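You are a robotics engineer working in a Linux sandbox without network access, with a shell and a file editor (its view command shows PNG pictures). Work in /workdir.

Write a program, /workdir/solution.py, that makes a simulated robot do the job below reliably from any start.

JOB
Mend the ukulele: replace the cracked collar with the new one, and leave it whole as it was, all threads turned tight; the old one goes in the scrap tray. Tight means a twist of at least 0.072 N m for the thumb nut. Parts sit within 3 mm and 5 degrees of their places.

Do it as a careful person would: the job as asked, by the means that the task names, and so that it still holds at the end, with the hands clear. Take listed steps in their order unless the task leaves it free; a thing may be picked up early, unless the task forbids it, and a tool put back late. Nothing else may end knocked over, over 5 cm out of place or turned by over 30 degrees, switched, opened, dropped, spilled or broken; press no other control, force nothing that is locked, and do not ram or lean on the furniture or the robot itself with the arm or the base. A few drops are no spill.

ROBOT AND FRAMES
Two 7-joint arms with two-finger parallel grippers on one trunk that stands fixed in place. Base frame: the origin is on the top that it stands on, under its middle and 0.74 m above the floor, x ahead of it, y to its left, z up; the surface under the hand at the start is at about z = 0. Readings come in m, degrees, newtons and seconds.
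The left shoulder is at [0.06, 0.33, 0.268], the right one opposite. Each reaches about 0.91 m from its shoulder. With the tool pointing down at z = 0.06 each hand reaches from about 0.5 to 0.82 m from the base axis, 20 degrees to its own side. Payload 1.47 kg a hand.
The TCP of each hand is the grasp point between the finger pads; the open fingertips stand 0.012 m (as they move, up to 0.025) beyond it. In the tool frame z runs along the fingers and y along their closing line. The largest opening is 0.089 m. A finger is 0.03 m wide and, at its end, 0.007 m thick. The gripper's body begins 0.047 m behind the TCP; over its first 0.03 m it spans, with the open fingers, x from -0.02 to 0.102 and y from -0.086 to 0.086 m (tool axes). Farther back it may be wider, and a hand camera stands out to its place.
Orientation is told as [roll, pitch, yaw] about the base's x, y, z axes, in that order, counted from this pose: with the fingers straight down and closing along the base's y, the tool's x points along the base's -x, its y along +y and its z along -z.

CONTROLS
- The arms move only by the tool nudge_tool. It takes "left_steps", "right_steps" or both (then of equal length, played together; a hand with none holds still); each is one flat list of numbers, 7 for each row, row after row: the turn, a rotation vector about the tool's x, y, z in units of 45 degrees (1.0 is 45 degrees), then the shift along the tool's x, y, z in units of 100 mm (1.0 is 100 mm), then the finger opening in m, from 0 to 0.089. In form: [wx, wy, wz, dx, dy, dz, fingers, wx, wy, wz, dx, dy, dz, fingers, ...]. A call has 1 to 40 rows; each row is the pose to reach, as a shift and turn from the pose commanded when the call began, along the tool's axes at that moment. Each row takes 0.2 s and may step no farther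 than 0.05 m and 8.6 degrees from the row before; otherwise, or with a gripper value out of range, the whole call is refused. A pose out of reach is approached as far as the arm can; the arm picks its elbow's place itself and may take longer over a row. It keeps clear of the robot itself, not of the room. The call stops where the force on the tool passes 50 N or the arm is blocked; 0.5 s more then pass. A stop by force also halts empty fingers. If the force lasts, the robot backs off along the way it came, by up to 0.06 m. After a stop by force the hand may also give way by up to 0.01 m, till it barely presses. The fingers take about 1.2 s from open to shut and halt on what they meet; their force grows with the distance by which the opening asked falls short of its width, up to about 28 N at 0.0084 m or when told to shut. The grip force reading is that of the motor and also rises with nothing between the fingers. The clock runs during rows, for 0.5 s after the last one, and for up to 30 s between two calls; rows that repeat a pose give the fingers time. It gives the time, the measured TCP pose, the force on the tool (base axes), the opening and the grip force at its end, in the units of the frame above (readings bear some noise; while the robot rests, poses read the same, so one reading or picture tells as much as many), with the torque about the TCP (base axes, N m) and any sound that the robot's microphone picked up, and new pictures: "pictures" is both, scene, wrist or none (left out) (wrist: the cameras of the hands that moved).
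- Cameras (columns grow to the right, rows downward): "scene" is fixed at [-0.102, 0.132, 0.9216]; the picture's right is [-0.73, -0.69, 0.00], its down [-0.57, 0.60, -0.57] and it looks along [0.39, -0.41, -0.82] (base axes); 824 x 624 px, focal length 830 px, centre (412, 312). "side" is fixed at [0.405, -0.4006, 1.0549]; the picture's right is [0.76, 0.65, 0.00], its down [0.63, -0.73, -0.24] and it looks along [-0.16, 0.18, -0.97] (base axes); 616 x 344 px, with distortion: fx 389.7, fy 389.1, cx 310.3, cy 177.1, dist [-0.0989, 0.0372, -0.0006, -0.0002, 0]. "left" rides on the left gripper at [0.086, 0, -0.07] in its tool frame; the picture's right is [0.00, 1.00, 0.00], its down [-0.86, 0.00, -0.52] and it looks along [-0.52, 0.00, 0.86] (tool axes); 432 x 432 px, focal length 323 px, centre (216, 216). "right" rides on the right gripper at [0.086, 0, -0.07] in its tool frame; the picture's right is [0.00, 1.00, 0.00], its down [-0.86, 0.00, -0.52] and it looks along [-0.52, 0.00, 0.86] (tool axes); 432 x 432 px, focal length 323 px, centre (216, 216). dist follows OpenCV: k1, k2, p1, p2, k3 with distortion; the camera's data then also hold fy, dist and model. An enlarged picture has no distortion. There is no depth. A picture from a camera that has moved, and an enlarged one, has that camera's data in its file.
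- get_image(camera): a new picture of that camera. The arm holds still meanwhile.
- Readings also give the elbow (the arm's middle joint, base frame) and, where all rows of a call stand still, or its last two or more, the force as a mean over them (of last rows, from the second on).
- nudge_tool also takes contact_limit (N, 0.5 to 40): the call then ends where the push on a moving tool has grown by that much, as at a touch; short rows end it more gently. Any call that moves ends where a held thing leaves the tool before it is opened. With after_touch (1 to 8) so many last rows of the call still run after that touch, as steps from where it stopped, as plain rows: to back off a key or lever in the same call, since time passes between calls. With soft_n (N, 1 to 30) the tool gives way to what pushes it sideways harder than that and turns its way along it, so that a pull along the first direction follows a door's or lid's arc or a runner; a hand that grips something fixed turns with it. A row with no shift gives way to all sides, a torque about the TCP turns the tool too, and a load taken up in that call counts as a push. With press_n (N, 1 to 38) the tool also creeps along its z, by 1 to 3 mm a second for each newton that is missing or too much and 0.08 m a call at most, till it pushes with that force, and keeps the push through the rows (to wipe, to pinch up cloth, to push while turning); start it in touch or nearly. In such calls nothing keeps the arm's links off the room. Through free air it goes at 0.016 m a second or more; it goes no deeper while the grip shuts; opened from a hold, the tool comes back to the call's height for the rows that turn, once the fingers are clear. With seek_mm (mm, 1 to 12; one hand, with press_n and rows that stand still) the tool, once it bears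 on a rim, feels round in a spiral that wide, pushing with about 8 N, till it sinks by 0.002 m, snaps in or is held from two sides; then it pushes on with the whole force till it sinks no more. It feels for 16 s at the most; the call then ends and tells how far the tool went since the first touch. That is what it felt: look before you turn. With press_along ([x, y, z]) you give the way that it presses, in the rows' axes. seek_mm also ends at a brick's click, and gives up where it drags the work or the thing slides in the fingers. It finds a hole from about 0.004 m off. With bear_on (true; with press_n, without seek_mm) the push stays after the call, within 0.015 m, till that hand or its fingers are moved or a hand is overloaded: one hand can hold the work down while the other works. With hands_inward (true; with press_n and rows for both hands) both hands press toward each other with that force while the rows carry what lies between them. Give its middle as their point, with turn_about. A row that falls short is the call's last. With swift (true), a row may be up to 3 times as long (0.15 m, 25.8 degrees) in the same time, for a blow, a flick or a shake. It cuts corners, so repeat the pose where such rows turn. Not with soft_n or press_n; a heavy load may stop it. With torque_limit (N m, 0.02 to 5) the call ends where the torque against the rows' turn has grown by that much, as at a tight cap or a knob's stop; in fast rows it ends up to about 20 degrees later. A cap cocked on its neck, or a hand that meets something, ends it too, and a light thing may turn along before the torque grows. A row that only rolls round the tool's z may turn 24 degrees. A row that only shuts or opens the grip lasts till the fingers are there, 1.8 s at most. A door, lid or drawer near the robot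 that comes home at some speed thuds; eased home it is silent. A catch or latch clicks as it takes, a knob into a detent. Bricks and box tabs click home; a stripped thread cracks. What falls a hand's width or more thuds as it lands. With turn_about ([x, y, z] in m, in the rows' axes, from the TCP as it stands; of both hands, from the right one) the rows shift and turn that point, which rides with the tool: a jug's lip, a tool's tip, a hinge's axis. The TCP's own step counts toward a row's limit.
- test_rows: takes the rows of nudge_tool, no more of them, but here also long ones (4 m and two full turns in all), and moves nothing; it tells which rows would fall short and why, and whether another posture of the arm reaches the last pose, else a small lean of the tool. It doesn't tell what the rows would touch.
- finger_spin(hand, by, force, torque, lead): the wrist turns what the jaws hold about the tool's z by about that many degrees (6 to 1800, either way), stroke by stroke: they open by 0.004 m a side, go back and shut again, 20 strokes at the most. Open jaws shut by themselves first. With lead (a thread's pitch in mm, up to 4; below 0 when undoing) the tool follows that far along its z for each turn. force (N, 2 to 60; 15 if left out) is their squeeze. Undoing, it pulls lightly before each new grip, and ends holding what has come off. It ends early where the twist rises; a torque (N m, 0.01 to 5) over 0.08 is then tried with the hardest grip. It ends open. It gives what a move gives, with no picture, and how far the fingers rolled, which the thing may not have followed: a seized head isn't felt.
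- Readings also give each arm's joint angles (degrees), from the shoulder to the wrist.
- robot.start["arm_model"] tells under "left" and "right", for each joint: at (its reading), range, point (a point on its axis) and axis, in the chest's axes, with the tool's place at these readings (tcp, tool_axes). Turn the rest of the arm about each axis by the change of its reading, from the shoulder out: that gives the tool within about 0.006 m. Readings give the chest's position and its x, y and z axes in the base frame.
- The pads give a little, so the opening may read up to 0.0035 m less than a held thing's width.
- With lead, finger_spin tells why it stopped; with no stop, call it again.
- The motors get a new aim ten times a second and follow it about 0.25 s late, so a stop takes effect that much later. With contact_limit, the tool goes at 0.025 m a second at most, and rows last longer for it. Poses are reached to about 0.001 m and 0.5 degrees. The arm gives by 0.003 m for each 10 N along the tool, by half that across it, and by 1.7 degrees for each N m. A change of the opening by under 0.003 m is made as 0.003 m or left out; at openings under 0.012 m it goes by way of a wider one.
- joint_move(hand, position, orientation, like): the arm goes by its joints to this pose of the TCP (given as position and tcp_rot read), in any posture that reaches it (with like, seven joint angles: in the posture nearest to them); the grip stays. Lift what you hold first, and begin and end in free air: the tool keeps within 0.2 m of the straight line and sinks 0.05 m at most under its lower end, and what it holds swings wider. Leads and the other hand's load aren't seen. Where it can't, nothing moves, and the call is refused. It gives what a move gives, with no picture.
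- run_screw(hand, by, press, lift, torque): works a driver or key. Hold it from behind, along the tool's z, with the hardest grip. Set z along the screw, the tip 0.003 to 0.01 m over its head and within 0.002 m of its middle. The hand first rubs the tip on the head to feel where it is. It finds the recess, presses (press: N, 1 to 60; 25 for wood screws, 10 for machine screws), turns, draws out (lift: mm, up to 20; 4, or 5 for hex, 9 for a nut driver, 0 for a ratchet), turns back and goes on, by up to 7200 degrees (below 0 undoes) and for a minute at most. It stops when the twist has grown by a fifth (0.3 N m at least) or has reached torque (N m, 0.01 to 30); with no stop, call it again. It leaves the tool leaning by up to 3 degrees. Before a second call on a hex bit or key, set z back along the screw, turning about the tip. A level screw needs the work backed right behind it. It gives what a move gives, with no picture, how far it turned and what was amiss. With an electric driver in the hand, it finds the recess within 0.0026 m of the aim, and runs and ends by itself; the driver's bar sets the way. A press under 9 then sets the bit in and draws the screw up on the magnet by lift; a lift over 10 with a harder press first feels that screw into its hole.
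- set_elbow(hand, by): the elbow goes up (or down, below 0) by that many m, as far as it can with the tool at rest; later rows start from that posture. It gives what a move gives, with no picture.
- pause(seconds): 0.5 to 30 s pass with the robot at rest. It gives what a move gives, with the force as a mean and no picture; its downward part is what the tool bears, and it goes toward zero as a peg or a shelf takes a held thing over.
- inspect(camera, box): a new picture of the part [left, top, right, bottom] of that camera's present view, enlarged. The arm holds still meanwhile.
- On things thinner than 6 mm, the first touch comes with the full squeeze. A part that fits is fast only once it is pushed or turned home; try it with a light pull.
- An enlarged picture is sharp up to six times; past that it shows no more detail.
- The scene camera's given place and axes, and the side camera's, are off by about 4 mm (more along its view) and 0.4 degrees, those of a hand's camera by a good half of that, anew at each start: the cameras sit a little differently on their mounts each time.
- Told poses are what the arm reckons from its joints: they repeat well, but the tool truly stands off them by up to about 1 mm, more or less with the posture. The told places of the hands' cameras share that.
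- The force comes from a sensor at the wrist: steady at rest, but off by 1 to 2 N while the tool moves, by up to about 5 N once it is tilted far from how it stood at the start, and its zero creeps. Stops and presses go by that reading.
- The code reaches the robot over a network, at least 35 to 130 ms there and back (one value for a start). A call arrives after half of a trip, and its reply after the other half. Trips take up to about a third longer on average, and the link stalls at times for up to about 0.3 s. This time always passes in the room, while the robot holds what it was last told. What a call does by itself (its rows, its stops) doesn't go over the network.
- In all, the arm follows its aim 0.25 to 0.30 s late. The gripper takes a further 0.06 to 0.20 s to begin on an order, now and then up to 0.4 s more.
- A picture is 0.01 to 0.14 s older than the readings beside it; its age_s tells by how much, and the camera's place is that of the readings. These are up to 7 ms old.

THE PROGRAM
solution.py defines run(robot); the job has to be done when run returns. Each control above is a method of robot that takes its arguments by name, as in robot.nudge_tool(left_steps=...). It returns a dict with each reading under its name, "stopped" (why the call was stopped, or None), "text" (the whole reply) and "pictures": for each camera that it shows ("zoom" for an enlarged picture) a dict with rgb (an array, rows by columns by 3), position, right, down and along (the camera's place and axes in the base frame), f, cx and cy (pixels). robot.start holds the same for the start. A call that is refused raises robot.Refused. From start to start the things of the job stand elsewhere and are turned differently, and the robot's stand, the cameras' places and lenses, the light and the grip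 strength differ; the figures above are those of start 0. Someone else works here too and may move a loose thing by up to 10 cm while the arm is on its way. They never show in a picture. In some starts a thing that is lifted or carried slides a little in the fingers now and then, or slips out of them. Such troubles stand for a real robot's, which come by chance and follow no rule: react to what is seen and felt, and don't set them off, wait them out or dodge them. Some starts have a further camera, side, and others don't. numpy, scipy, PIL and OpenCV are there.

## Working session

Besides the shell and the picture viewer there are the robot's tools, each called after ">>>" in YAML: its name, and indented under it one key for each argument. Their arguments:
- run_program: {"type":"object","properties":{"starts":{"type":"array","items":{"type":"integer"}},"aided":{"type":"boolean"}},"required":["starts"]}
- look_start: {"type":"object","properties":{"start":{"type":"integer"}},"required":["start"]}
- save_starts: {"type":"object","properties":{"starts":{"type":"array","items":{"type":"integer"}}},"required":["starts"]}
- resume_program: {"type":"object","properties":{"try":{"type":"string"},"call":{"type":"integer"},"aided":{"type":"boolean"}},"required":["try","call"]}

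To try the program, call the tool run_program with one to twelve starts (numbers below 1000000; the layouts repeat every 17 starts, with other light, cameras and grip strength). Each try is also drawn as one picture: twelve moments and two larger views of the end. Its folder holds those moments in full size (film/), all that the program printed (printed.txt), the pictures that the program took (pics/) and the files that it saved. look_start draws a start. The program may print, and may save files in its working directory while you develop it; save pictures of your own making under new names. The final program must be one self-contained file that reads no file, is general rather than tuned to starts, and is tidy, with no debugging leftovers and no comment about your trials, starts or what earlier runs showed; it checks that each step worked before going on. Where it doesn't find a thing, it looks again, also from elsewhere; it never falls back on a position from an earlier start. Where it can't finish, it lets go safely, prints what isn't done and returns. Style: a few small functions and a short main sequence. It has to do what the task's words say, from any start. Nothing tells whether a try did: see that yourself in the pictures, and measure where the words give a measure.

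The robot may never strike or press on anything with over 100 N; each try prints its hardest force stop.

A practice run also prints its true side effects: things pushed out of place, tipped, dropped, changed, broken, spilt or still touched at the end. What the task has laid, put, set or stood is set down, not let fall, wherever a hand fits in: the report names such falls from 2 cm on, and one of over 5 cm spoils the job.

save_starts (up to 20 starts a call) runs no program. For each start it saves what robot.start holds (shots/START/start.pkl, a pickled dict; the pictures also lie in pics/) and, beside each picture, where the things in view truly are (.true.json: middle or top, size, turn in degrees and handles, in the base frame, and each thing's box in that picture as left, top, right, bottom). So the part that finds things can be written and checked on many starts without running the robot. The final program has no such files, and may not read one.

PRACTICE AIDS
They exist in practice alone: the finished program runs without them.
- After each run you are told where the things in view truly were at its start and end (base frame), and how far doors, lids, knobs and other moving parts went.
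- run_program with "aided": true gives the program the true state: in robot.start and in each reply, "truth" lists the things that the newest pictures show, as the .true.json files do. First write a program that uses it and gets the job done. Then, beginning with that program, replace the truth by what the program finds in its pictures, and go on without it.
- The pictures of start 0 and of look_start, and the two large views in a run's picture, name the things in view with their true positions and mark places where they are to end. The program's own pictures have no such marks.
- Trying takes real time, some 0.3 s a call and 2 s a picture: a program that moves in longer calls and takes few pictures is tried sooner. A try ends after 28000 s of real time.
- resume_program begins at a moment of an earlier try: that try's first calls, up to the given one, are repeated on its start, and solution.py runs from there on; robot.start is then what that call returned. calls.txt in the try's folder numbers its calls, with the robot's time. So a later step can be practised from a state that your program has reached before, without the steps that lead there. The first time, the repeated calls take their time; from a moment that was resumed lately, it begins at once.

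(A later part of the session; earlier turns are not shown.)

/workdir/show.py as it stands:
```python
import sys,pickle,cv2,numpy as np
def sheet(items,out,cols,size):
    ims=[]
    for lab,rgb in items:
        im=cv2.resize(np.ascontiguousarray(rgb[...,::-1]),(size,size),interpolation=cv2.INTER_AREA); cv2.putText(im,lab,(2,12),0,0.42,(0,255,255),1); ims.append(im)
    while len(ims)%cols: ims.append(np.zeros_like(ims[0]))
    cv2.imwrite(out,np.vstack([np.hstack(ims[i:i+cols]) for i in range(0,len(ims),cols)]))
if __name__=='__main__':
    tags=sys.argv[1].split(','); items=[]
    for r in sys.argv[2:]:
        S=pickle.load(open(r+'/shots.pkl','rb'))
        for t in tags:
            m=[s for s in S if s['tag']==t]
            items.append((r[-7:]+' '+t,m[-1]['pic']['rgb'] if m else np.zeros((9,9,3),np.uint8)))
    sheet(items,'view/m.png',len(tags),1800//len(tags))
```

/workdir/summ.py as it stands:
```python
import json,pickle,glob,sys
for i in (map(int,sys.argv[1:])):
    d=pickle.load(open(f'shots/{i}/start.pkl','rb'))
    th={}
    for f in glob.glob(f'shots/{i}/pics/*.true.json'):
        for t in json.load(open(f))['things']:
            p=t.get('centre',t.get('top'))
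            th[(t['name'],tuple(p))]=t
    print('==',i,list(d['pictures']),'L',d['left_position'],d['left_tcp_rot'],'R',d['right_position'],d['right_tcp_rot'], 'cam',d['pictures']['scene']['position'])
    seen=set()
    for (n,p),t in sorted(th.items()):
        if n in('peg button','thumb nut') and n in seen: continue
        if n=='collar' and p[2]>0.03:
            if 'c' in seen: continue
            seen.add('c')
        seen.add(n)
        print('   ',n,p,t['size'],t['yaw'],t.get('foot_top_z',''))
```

```bash
cd /workdir && python3 - <<'E'
import pickle
from show import sheet
items=[]
for r in (0,1,2,3,5,6,8,12):
    S=pickle.load(open(f'runs/016_start{r}/shots.pkl','rb'))
    print(r,[s['tag'] for s in S])
    items.append((str(r),[s for s in S if s['tag']=='survey'][0]['pic']['rgb']))
sheet(items,'view/m.png',4,432)
E
python3 summ.py 0 1 2 3 4 5 6 7 8 9 10 11 12 13 14 15 16 | cut -c1-150
```

```text
0 ['survey', 'head0', 'head90', 'head180', 'nut180', 'nut90', 'nut0', 'gripped thumb nut', 'lifted thumb nut', 'carried thumb nut', 'peg peg button', 'gripped peg button', 'lifted peg button', 'carried peg button', 'peg cracked collar', 'gripped cracked collar', 'lifted cracked collar', 'carried cracked collar', 'lost', 'lostsurvey']
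1 ['survey', 'head0', 'head90', 'head180', 'nut180', 'nut90', 'nut0', 'gripped thumb nut', 'lifted thumb nut', 'carried thumb nut', 'peg peg button', 'gripped peg button', 'lifted peg button', 'carried peg button', 'peg cracked collar', 'gripped cracked collar', 'lifted cracked collar', 'carried cracked collar', 'far collar', 'near collar', 'gripped collar', 'lifted collar', 'carried collar', 'seated collar', 'far peg button', 'near peg button', 'gripped peg button', 'lifted peg button', 'carried peg button', 'seated peg button', 'far thumb nut', 'near thumb nut', 'gripped thumb nut', 'lifted thumb nut', 'carried thumb nut', 'seated thumb nut', 'end']
2 ['survey', 'head0', 'head90', 'head180', 'nut180', 'nut90', 'nut0', 'gripped thumb nut', 'lifted thumb nut', 'carried thumb nut', 'peg peg button', 'gripped peg button', 'lifted peg button', 'carried peg button', 'peg cracked collar', 'gripped cracked collar', 'lifted cracked collar', 'carried cracked collar', 'far collar', 'near collar', 'gripped collar', 'lost', 'lostsurvey']
3 ['survey', 'head0', 'head90', 'head180', 'nut180', 'nut90', 'nut0', 'gripped thumb nut', 'lifted thumb nut', 'carried thumb nut', 'peg peg button', 'gripped peg button', 'lifted peg button', 'carried peg button', 'peg cracked collar', 'gripped cracked collar', 'lifted cracked collar', 'carried cracked collar', 'far collar', 'near collar', 'gripped collar', 'lifted collar', 'carried collar', 'seated collar', 'far peg button', 'near peg button', 'gripped peg button', 'lifted peg button', 'carried peg button', 'seated peg button', 'far thumb nut', 'near thumb nut', 'resurvey', 'far thumb nut', 'near thumb nut', 'gripped thumb nut', 'lifted thumb nut', 'carried thumb nut', 'seated thumb nut', 'end']
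5 ['survey', 'head0', 'head90', 'head180', 'nut180', 'nut90', 'nut0', 'gripped thumb nut', 'lifted thumb nut', 'carried thumb nut', 'peg peg button', 'gripped peg button', 'lifted peg button', 'carried peg button', 'peg cracked collar', 'gripped cracked collar', 'lifted cracked collar', 'carried cracked collar', 'far collar', 'near collar', 'gripped collar', 'lifted collar', 'carried collar', 'seated collar', 'far peg button', 'near peg button', 'gripped peg button', 'lifted peg button', 'carried peg button', 'seated peg button', 'far thumb nut', 'near thumb nut', 'gripped thumb nut', 'lifted thumb nut', 'carried thumb nut', 'seated thumb nut', 'end']
6 ['survey', 'head0', 'head90', 'head180', 'nut180', 'nut90', 'nut0', 'gripped thumb nut', 'lifted thumb nut', 'carried thumb nut', 'peg peg button', 'gripped peg button', 'lifted peg button', 'carried peg button', 'peg cracked collar', 'gripped cracked collar', 'lifted cracked collar', 'carried cracked collar', 'far collar', 'near collar', 'gripped collar', 'lifted collar', 'carried collar', 'seated collar', 'far peg button', 'near peg button', 'gripped peg button', 'lifted peg button', 'carried peg button', 'seated peg button', 'far thumb nut', 'near thumb nut', 'gripped thumb nut', 'lifted thumb nut', 'carried thumb nut', 'seated thumb nut', 'end']
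8 ['survey', 'head0', 'head90', 'head180', 'nut180', 'nut90', 'nut0', 'gripped thumb nut', 'lifted thumb nut', 'carried thumb nut', 'peg peg button', 'gripped peg button', 'lifted peg button', 'carried peg button', 'peg cracked collar', 'gripped cracked collar', 'lifted cracked collar', 'carried cracked collar', 'far collar', 'near collar', 'gripped collar', 'lifted collar', 'carried collar', 'seated collar', 'far peg button', 'near peg button', 'gripped peg button', 'lifted peg button', 'carried peg button', 'seated peg button', 'far thumb nut', 'near thumb nut', 'gripped thumb nut', 'lifted thumb nut', 'carried thumb nut', 'seated thumb nut', 'end']
12 ['survey', 'head0', 'head90', 'head180', 'nut180', 'nut90', 'nut0', 'gripped thumb nut', 'lifted thumb nut', 'carried thumb nut', 'peg peg button', 'gripped peg button', 'lifted peg button', 'carried peg button', 'peg cracked collar', 'gripped cracked collar', 'lifted cracked collar', 'carried cracked collar', 'far collar', 'near collar', 'gripped collar', 'lifted collar', 'carried collar', 'seated collar', 'far peg button', 'near peg button', 'gripped peg button', 'lifted peg button', 'carried peg button', 'seated peg button', 'far thumb nut', 'near thumb nut', 'resurvey', 'far thumb nut', 'near thumb nut', 'gripped thumb nut', 'lifted thumb nut', 'carried thumb nut', 'seated thumb nut', 'end']
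== 0 ['scene', 'right', 'left', 'side'] L [0.3842, -0.074, 0.3125] [0.0, 0.0, 0.0] R [0.4085, -0.4939, 0.273] [0.0, 0.0, -0.1] cam [-0.102   0.132   0
    blue tray (0.323, 0.044, 0.005) [0.1, 0.075, 0.01] -112.0 [0.0, 0.01]
    collar (0.294, -0.12, 0.047) [0.018, 0.018, 0.01] -90.0 [0.042, 0.052]
    collar (0.323, 0.044, 0.009) [0.018, 0.018, 0.01] -112.0 [0.004, 0.014]
    cracked collar (0.294, -0.171, 0.047) [0.018, 0.018, 0.01] -90.0 [0.042, 0.052]
    koa scrap (0.094, -0.136, 0.004) [0.092, 0.067] -75.0 
    leaflet (0.593, -0.091, 0.133) [0.42, 0.193, 0.265] -75.0 [0.0, 0.265]
    peg button (0.294, -0.171, 0.06) [0.012, 0.023, 0.017] -90.0 [0.052, 0.069]
    thumb nut (0.294, -0.171, 0.073) [0.014, 0.014, 0.009] -90.0 [0.069, 0.078]
== 1 ['scene', 'right', 'left', 'side'] L [0.4622, 0.0185, 0.3187] [0.0, 0.0, 0.0] R [0.3875, -0.3674, 0.296] [0.0, 0.0, 0.0] cam [0.4623 0.484  0.651
    collar (0.181, 0.025, 0.009) [0.018, 0.018, 0.01] -107.0 [0.004, 0.014]
    collar (0.244, -0.07, 0.047) [0.018, 0.018, 0.01] -90.0 [0.042, 0.052]
    cracked collar (0.244, -0.121, 0.047) [0.018, 0.018, 0.01] -90.0 [0.042, 0.052]
    koa scrap (0.338, 0.062, 0.004) [0.092, 0.067] -94.0 
    leaflet (0.55, -0.109, 0.133) [0.42, 0.193, 0.265] -107.0 [0.0, 0.265]
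    peg button (0.244, -0.121, 0.06) [0.012, 0.023, 0.017] -90.0 [0.052, 0.069]
    scrap tray (0.338, 0.062, 0.01) [0.1, 0.075, 0.02] -94.0 [0.0, 0.02]
    thumb nut (0.244, -0.121, 0.073) [0.014, 0.014, 0.009] -90.0 [0.069, 0.078]
== 2 ['scene', 'right', 'left', 'side'] L [0.3186, -0.035, 0.3792] [0.0, 0.0, 0.0] R [0.3371, -0.4287, 0.3494] [-0.2, -0.1, 0.0] cam [-0.4898 -0.0474 
    collar (0.133, -0.217, 0.009) [0.018, 0.018, 0.01] -64.0 [0.004, 0.014]
    collar (0.222, -0.16, 0.047) [0.018, 0.018, 0.01] -45.0 [0.042, 0.052]
    cracked collar (0.258, -0.196, 0.047) [0.018, 0.018, 0.01] -45.0 [0.042, 0.052]
    koa scrap (0.182, -0.029, 0.004) [0.092, 0.067] 62.0 
    leaflet (0.536, -0.045, 0.133) [0.42, 0.193, 0.265] -35.0 [0.0, 0.265]
    peg button (0.222, -0.16, 0.06) [0.012, 0.023, 0.017] -45.0 [0.052, 0.069]
    scrap tray (0.182, -0.029, 0.01) [0.1, 0.075, 0.02] 62.0 [0.0, 0.02]
    thumb nut (0.222, -0.16, 0.073) [0.014, 0.014, 0.009] -45.0 [0.069, 0.078]
== 3 ['scene', 'right', 'left', 'side'] L [0.4619, -0.0321, 0.2497] [0.1, -0.3, -0.2] R [0.4023, -0.4982, 0.312] [-0.2, 0.1, 0.1] cam [0.1485 0.5598 0
    collar (0.21, 0.028, 0.009) [0.018, 0.018, 0.01] -80.0 [0.004, 0.014]
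    collar (0.294, -0.12, 0.047) [0.018, 0.018, 0.01] -90.0 [0.042, 0.052]
    cracked collar (0.294, -0.171, 0.047) [0.018, 0.018, 0.01] -90.0 [0.042, 0.052]
    koa scrap (0.444, -0.035, 0.004) [0.092, 0.067] 153.0 
    leaflet (0.659, -0.167, 0.133) [0.42, 0.193, 0.265] -89.0 [0.0, 0.265]
    peg button (0.294, -0.171, 0.06) [0.012, 0.023, 0.017] -90.0 [0.052, 0.069]
    scrap tray (0.444, -0.035, 0.01) [0.1, 0.075, 0.02] 153.0 [0.0, 0.02]
    thumb nut (0.294, -0.171, 0.073) [0.014, 0.014, 0.009] -90.0 [0.069, 0.078]
== 4 ['scene', 'right', 'left', 'side'] L [0.3186, -0.0325, 0.3792] [0.0, 0.0, 0.0] R [0.3451, -0.308, 0.3773] [0.0, 0.0, 0.0] cam [-0.3578  0.3649  0
    collar (0.194, -0.07, 0.047) [0.018, 0.018, 0.01] -90.0 [0.042, 0.052]
    collar (0.196, 0.102, 0.009) [0.018, 0.018, 0.01] -113.0 [0.004, 0.014]
    cracked collar (0.194, -0.121, 0.047) [0.018, 0.018, 0.01] -90.0 [0.042, 0.052]
    koa scrap (0.309, -0.085, 0.004) [0.092, 0.067] -4.0 
    leaflet (0.53, -0.21, 0.133) [0.42, 0.193, 0.265] -84.0 [0.0, 0.265]
    peg button (0.194, -0.121, 0.06) [0.012, 0.023, 0.017] -90.0 [0.052, 0.069]
    scrap tray (0.309, -0.085, 0.01) [0.1, 0.075, 0.02] -4.0 [0.0, 0.02]
    thumb nut (0.194, -0.121, 0.073) [0.014, 0.014, 0.009] -90.0 [0.069, 0.078]
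== 5 ['scene', 'right', 'left', 'side'] L [0.3875, -0.0557, 0.3314] [0.0, 0.0, 0.0] R [0.3706, -0.3858, 0.3514] [0.0, 0.0, 0.0] cam [-0.12    0.2073  
    collar (0.22, -0.056, 0.009) [0.018, 0.018, 0.01] -128.0 [0.004, 0.014]
    collar (0.294, -0.12, 0.047) [0.018, 0.018, 0.01] -90.0 [0.042, 0.052]
    cracked collar (0.294, -0.171, 0.047) [0.018, 0.018, 0.01] -90.0 [0.042, 0.052]
    koa scrap (0.424, -0.058, 0.004) [0.092, 0.067] 91.0 
    leaflet (0.607, -0.222, 0.133) [0.42, 0.193, 0.265] -96.0 [0.0, 0.265]
    peg button (0.294, -0.171, 0.06) [0.012, 0.023, 0.017] -90.0 [0.052, 0.069]
    scrap tray (0.424, -0.058, 0.01) [0.1, 0.075, 0.02] 91.0 [0.0, 0.02]
    thumb nut (0.294, -0.171, 0.073) [0.014, 0.014, 0.009] -90.0 [0.069, 0.078]
== 6 ['scene', 'right', 'left', 'side'] L [0.3191, -0.0275, 0.3665] [0.1, -0.1, 0.0] R [0.336, -0.3632, 0.3427] [0.0, 0.0, 0.0] cam [-0.1994  0.269   
    collar (0.194, -0.12, 0.047) [0.018, 0.018, 0.01] -90.0 [0.042, 0.052]
    collar (0.287, 0.066, 0.009) [0.018, 0.018, 0.01] -95.0 [0.004, 0.014]
    cracked collar (0.194, -0.171, 0.047) [0.018, 0.018, 0.01] -90.0 [0.042, 0.052]
    koa scrap (0.344, -0.117, 0.004) [0.092, 0.067] 71.0 
    leaflet (0.532, -0.248, 0.133) [0.42, 0.193, 0.265] -95.0 [0.0, 0.265]
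    peg button (0.194, -0.171, 0.06) [0.012, 0.023, 0.017] -90.0 [0.052, 0.069]
    scrap tray (0.344, -0.117, 0.01) [0.1, 0.075, 0.02] 71.0 [0.0, 0.02]
    thumb nut (0.194, -0.171, 0.073) [0.014, 0.014, 0.009] -90.0 [0.069, 0.078]
== 7 ['scene', 'right', 'left', 'side'] L [0.4625, -0.007, 0.3084] [0.0, -0.1, 0.0] R [0.4385, -0.4675, 0.2951] [0.0, 0.0, 0.0] cam [-0.1583  0.3178  
    collar (0.173, -0.08, 0.009) [0.018, 0.018, 0.01] -84.0 [0.004, 0.014]
    collar (0.294, -0.12, 0.047) [0.018, 0.018, 0.01] -90.0 [0.042, 0.052]
    cracked collar (0.294, -0.171, 0.047) [0.018, 0.018, 0.01] -90.0 [0.042, 0.052]
    koa scrap (0.437, -0.121, 0.004) [0.092, 0.067] 35.0 
    leaflet (0.615, -0.225, 0.133) [0.42, 0.193, 0.265] -91.0 [0.0, 0.265]
    peg button (0.294, -0.171, 0.06) [0.012, 0.023, 0.017] -90.0 [0.052, 0.069]
    scrap tray (0.437, -0.121, 0.01) [0.1, 0.075, 0.02] 35.0 [0.0, 0.02]
    thumb nut (0.294, -0.171, 0.073) [0.014, 0.014, 0.009] -90.0 [0.069, 0.078]
== 8 ['scene', 'right', 'left', 'side'] L [0.4625, -0.0231, 0.2713] [0.0, 0.0, 0.0] R [0.4019, -0.4705, 0.2828] [0.0, 0.0, 0.1] cam [-0.129   0.4191  
    collar (0.15, 0.015, 0.009) [0.018, 0.018, 0.01] -77.0 [0.004, 0.014]
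    collar (0.244, -0.12, 0.047) [0.018, 0.018, 0.01] -90.0 [0.042, 0.052]
    cracked collar (0.244, -0.171, 0.047) [0.018, 0.018, 0.01] -90.0 [0.042, 0.052]
    koa scrap (0.377, -0.194, 0.004) [0.092, 0.067] 90.0 
    leaflet (0.551, -0.207, 0.133) [0.42, 0.193, 0.265] -96.0 [0.0, 0.265]
    peg button (0.244, -0.171, 0.06) [0.012, 0.023, 0.017] -90.0 [0.052, 0.069]
    scrap tray (0.377, -0.194, 0.01) [0.1, 0.075, 0.02] 90.0 [0.0, 0.02]
    thumb nut (0.244, -0.171, 0.073) [0.014, 0.014, 0.009] -90.0 [0.069, 0.078]
== 9 ['scene', 'right', 'left', 'side'] L [0.4621, 0.0217, 0.274] [0.0, 0.0, 0.0] R [0.3271, -0.2149, 0.3788] [0.0, 0.0, 0.0] cam [ 0.6224 -0.6354  0.
    collar (0.215, 0.111, 0.009) [0.018, 0.018, 0.01] -70.0 [0.004, 0.014]
    collar (0.244, -0.07, 0.047) [0.018, 0.018, 0.01] -90.0 [0.042, 0.052]
    cracked collar (0.244, -0.121, 0.047) [0.018, 0.018, 0.01] -90.0 [0.042, 0.052]
    koa scrap (0.372, 0.068, 0.004) [0.092, 0.067] -110.0 
    leaflet (0.557, -0.123, 0.133) [0.42, 0.193, 0.265] -93.0 [0.0, 0.265]
    peg button (0.244, -0.121, 0.06) [0.012, 0.023, 0.017] -90.0 [0.052, 0.069]
    scrap tray (0.372, 0.068, 0.01) [0.1, 0.075, 0.02] -110.0 [0.0, 0.02]
    thumb nut (0.244, -0.121, 0.073) [0.014, 0.014, 0.009] -90.0 [0.069, 0.078]
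== 10 ['scene', 'right', 'left', 'side'] L [0.3897, -0.0374, 0.2827] [0.0, -0.1, -0.2] R [0.4157, -0.3887, 0.3031] [0.0, 0.0, 0.1] cam [-0.0875  0.325
    blue tray (0.368, 0.02, 0.005) [0.1, 0.075, 0.01] -128.0 [0.0, 0.01]
    collar (0.294, -0.12, 0.047) [0.018, 0.018, 0.01] -90.0 [0.042, 0.052]
    collar (0.368, 0.02, 0.009) [0.018, 0.018, 0.01] -128.0 [0.004, 0.014]
    cracked collar (0.294, -0.171, 0.047) [0.018, 0.018, 0.01] -90.0 [0.042, 0.052]
    koa scrap (0.398, -0.149, 0.004) [0.092, 0.067] 91.0 
    peg button (0.294, -0.171, 0.06) [0.012, 0.023, 0.017] -90.0 [0.052, 0.069]
    scrap tray (0.398, -0.149, 0.01) [0.1, 0.075, 0.02] 91.0 [0.0, 0.02]
    thumb nut (0.294, -0.171, 0.073) [0.014, 0.014, 0.009] -90.0 [0.069, 0.078]
== 11 ['scene', 'right', 'left', 'side'] L [0.4625, 0.0207, 0.3315] [-0.1, 0.0, 0.1] R [0.3944, -0.5052, 0.3201] [0.0, 0.0, 0.0] cam [0.2297 0.4678 0.
    collar (0.235, -0.008, 0.009) [0.018, 0.018, 0.01] -112.0 [0.004, 0.014]
    collar (0.294, -0.12, 0.047) [0.018, 0.018, 0.01] -90.0 [0.042, 0.052]
    cracked collar (0.294, -0.171, 0.047) [0.018, 0.018, 0.01] -90.0 [0.042, 0.052]
    koa scrap (0.423, -0.076, 0.004) [0.092, 0.067] 95.0 
    leaflet (0.609, -0.13, 0.133) [0.42, 0.193, 0.265] -97.0 [0.0, 0.265]
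    peg button (0.294, -0.171, 0.06) [0.012, 0.023, 0.017] -90.0 [0.052, 0.069]
    scrap tray (0.423, -0.076, 0.01) [0.1, 0.075, 0.02] 95.0 [0.0, 0.02]
    thumb nut (0.294, -0.171, 0.073) [0.014, 0.014, 0.009] -90.0 [0.069, 0.078]
== 12 ['scene', 'right', 'left', 'side'] L [0.317, -0.046, 0.3788] [0.0, 0.0, 0.0] R [0.3766, -0.443, 0.3174] [-0.1, 0.0, 0.0] cam [-0.342  -0.0115  0
    collar (0.059, -0.14, 0.009) [0.018, 0.018, 0.01] -67.0 [0.004, 0.014]
    collar (0.222, -0.16, 0.047) [0.018, 0.018, 0.01] -45.0 [0.042, 0.052]
    cracked collar (0.258, -0.196, 0.047) [0.018, 0.018, 0.01] -45.0 [0.042, 0.052]
    koa scrap (0.191, -0.019, 0.004) [0.092, 0.067] 31.0 
    leaflet (0.473, 0.055, 0.133) [0.42, 0.193, 0.265] -45.0 [0.0, 0.265]
    peg button (0.222, -0.16, 0.06) [0.012, 0.023, 0.017] -45.0 [0.052, 0.069]
    scrap tray (0.191, -0.019, 0.01) [0.1, 0.075, 0.02] 31.0 [0.0, 0.02]
    thumb nut (0.222, -0.16, 0.073) [0.014, 0.014, 0.009] -45.0 [0.069, 0.078]
== 13 ['scene', 'right', 'left', 'side'] L [0.3894, 0.042, 0.277] [0.0, -0.1, 0.0] R [0.4834, -0.449, 0.2854] [0.0, 0.0, 0.0] cam [-0.2542  0.2173  0.
    collar (0.161, 0.063, 0.009) [0.018, 0.018, 0.01] -108.0 [0.004, 0.014]
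    collar (0.294, -0.12, 0.047) [0.018, 0.018, 0.01] -90.0 [0.042, 0.052]
    cracked collar (0.294, -0.171, 0.047) [0.018, 0.018, 0.01] -90.0 [0.042, 0.052]
    koa scrap (0.354, 0.079, 0.004) [0.092, 0.067] -72.0 
    leaflet (0.569, -0.171, 0.133) [0.42, 0.193, 0.265] -89.0 [0.0, 0.265]
    peg button (0.294, -0.171, 0.06) [0.012, 0.023, 0.017] -90.0 [0.052, 0.069]
    scrap tray (0.354, 0.079, 0.01) [0.1, 0.075, 0.02] -72.0 [0.0, 0.02]
    thumb nut (0.294, -0.171, 0.073) [0.014, 0.014, 0.009] -90.0 [0.069, 0.078]
== 14 ['scene', 'right', 'left', 'side'] L [0.3898, -0.038, 0.2936] [0.1, 0.0, 0.0] R [0.3922, -0.5065, 0.2836] [0.0, 0.1, 0.0] cam [0.1304 0.5409 0.4
    blue tray (0.217, -0.077, 0.005) [0.1, 0.075, 0.01] -128.0 [0.0, 0.01]
    collar (0.217, -0.077, 0.009) [0.018, 0.018, 0.01] -128.0 [0.004, 0.014]
    collar (0.294, -0.12, 0.047) [0.018, 0.018, 0.01] -90.0 [0.042, 0.052]
    cracked collar (0.294, -0.171, 0.047) [0.018, 0.018, 0.01] -90.0 [0.042, 0.052]
    koa scrap (0.449, -0.04, 0.004) [0.092, 0.067] -30.0 
    peg button (0.294, -0.171, 0.06) [0.012, 0.023, 0.017] -90.0 [0.052, 0.069]
    scrap tray (0.449, -0.04, 0.01) [0.1, 0.075, 0.02] -30.0 [0.0, 0.02]
    thumb nut (0.294, -0.171, 0.073) [0.014, 0.014, 0.009] -90.0 [0.069, 0.078]
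== 15 ['scene', 'right', 'left', 'side'] L [0.4619, -0.0088, 0.2748] [0.1, 0.1, -0.1] R [0.4094, -0.4079, 0.3385] [-0.2, 0.0, 0.1] cam [-0.1839  0.396
    collar (0.227, 0.018, 0.009) [0.018, 0.018, 0.01] -113.0 [0.004, 0.014]
    collar (0.244, -0.12, 0.047) [0.018, 0.018, 0.01] -90.0 [0.042, 0.052]
    cracked collar (0.244, -0.171, 0.047) [0.018, 0.018, 0.01] -90.0 [0.042, 0.052]
    koa scrap (0.409, 0.04, 0.004) [0.092, 0.067] -121.0 
    leaflet (0.586, -0.287, 0.133) [0.42, 0.193, 0.265] -88.0 [0.0, 0.265]
    peg button (0.244, -0.171, 0.06) [0.012, 0.023, 0.017] -90.0 [0.052, 0.069]
    scrap tray (0.409, 0.04, 0.01) [0.1, 0.075, 0.02] -121.0 [0.0, 0.02]
    thumb nut (0.244, -0.171, 0.073) [0.014, 0.014, 0.009] -90.0 [0.069, 0.078]
== 16 ['scene', 'right', 'left', 'side'] L [0.463, -0.0063, 0.3301] [0.0, 0.0, 0.0] R [0.4136, -0.3378, 0.3053] [0.0, 0.0, 0.0] cam [-0.1739  0.3582  
    collar (0.202, 0.02, 0.009) [0.018, 0.018, 0.01] -88.0 [0.004, 0.014]
    collar (0.294, -0.12, 0.047) [0.018, 0.018, 0.01] -90.0 [0.042, 0.052]
    cracked collar (0.294, -0.171, 0.047) [0.018, 0.018, 0.01] -90.0 [0.042, 0.052]
    koa scrap (0.39, 0.06, 0.004) [0.092, 0.067] -125.0 
    leaflet (0.596, -0.243, 0.133) [0.42, 0.193, 0.265] -94.0 [0.0, 0.265]
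    peg button (0.294, -0.171, 0.06) [0.012, 0.023, 0.017] -90.0 [0.052, 0.069]
    scrap tray (0.39, 0.06, 0.01) [0.1, 0.075, 0.02] -125.0 [0.0, 0.02]
    thumb nut (0.294, -0.171, 0.073) [0.014, 0.014, 0.009] -90.0 [0.069, 0.078]
```

View /workdir/view/m.png

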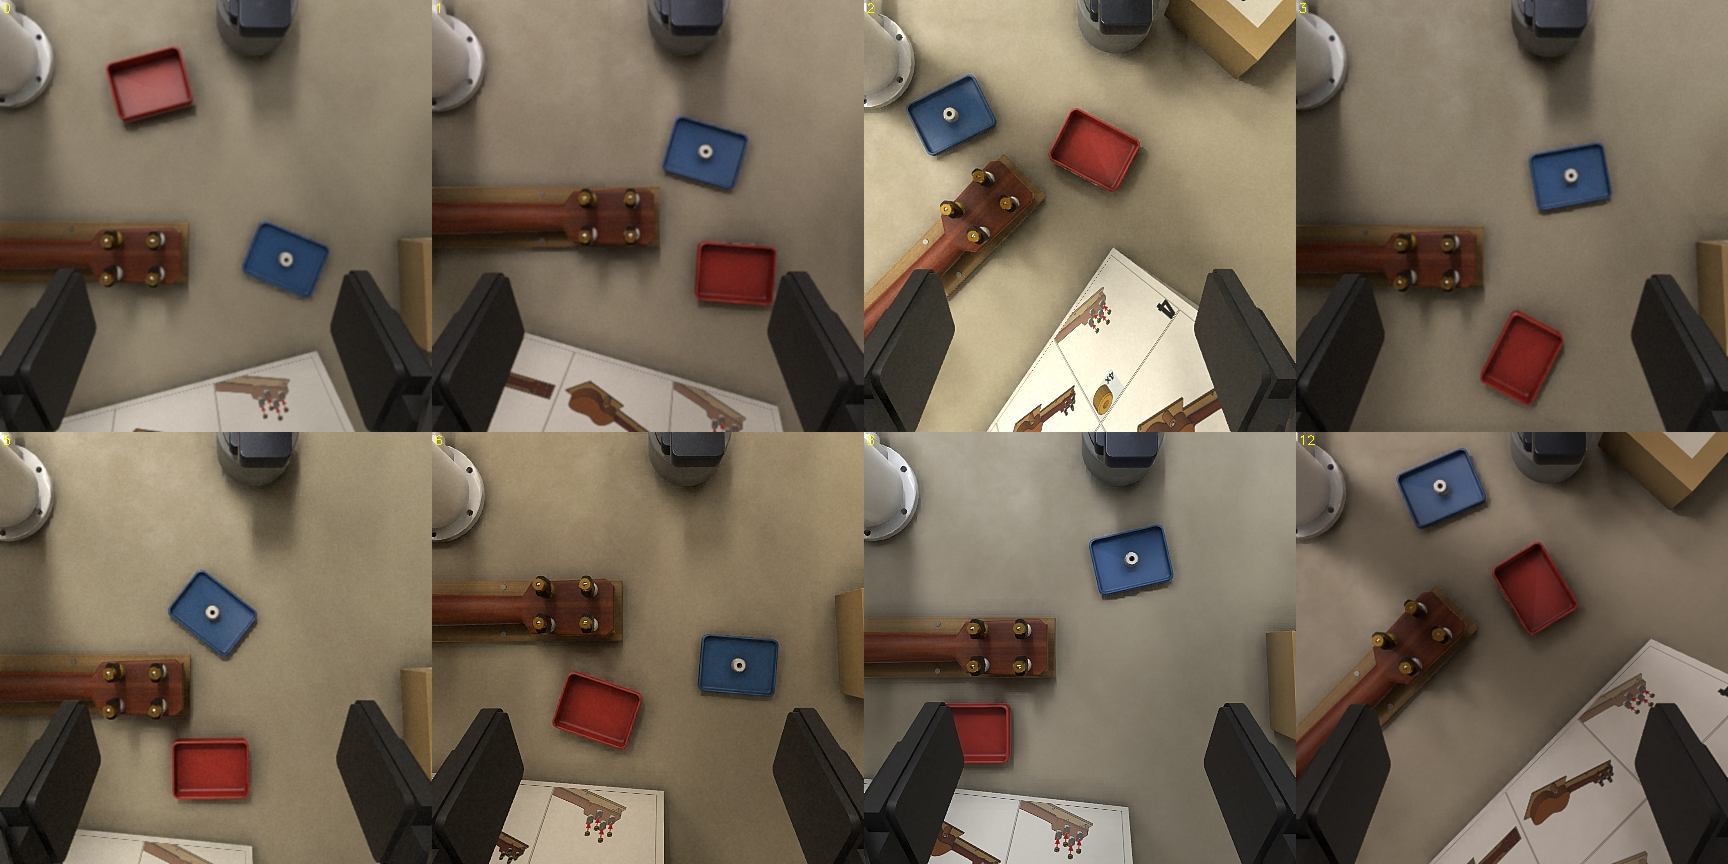

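```bash
cd /workdir && python3 show.py "head0,head90,nut0,peg peg button,peg cracked collar,far peg button,near peg button,gripped peg button" runs/016_start{1,3,6,8,12}
```

```text
(no output)
```

View /workdir/view/m.png

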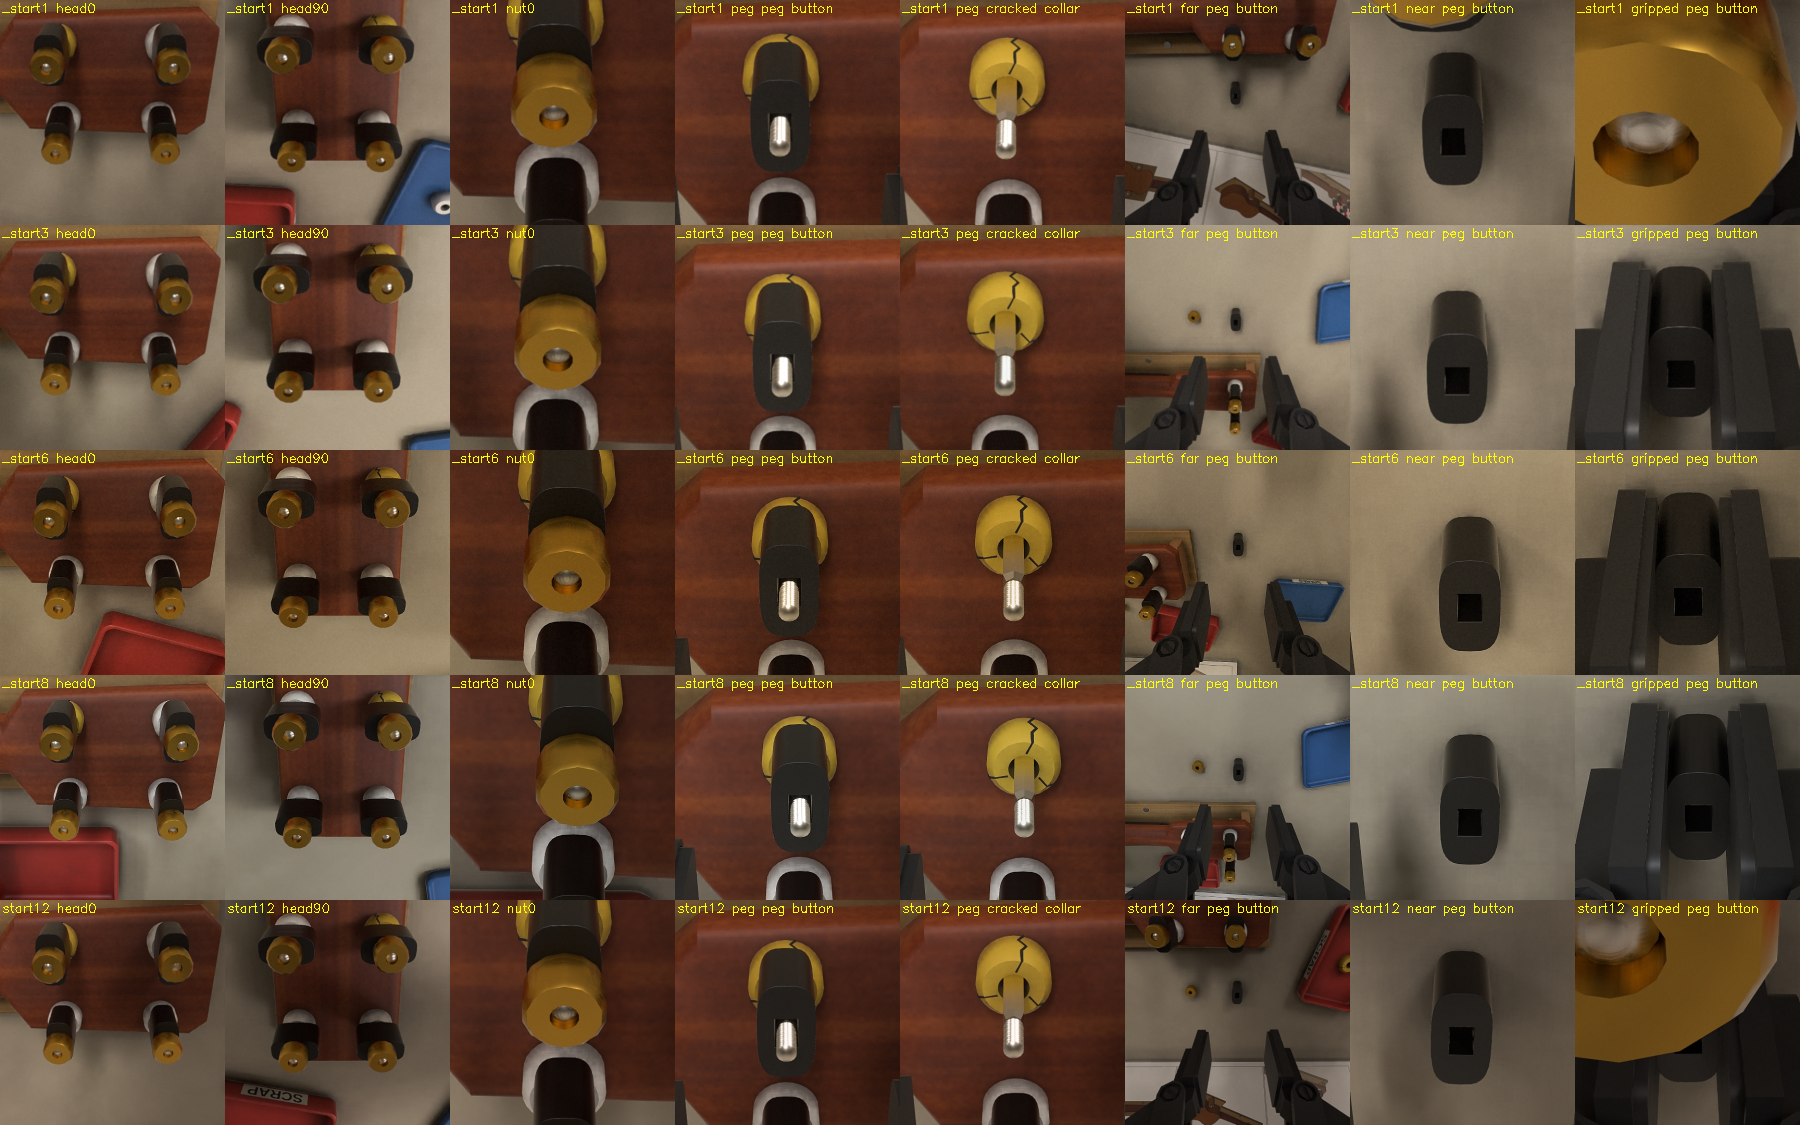

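```bash
cd /workdir && python3 - <<'E'
import pickle,numpy as np,cv2
from show import sheet
items=[]
for r in (3,8):
    S=pickle.load(open(f'runs/016_start{r}/shots.pkl','rb'))
    for t in ('near collar','gripped collar','carried collar','seated collar','near thumb nut','carried thumb nut','seated thumb nut','carried peg button'):
        s=[s for s in S if s['tag']==t][-1]
        items.append((f'{r} {t}',np.clip(s['pic']['rgb']*1.3,0,255).astype(np.uint8)[40:-40,40:-40]))
sheet(items,'view/m.png',4,440)
print({k:(v if k!='rgb' else v.shape) for k,v in s['pic'].items()})
E
```

```text
{'position': array([ 0.1577, -0.1707,  0.1816]), 'right': array([-3.3e-03,  1.0e+00,  6.0e-04]), 'down': array([0.8562, 0.0025, 0.5167]), 'along': array([ 0.5167,  0.0022, -0.8562]), 'f': 1173.3, 'cx': 221.4, 'cy': -58.1, 'age_s': 0.035, 'rgb': (432, 432, 3)}
```

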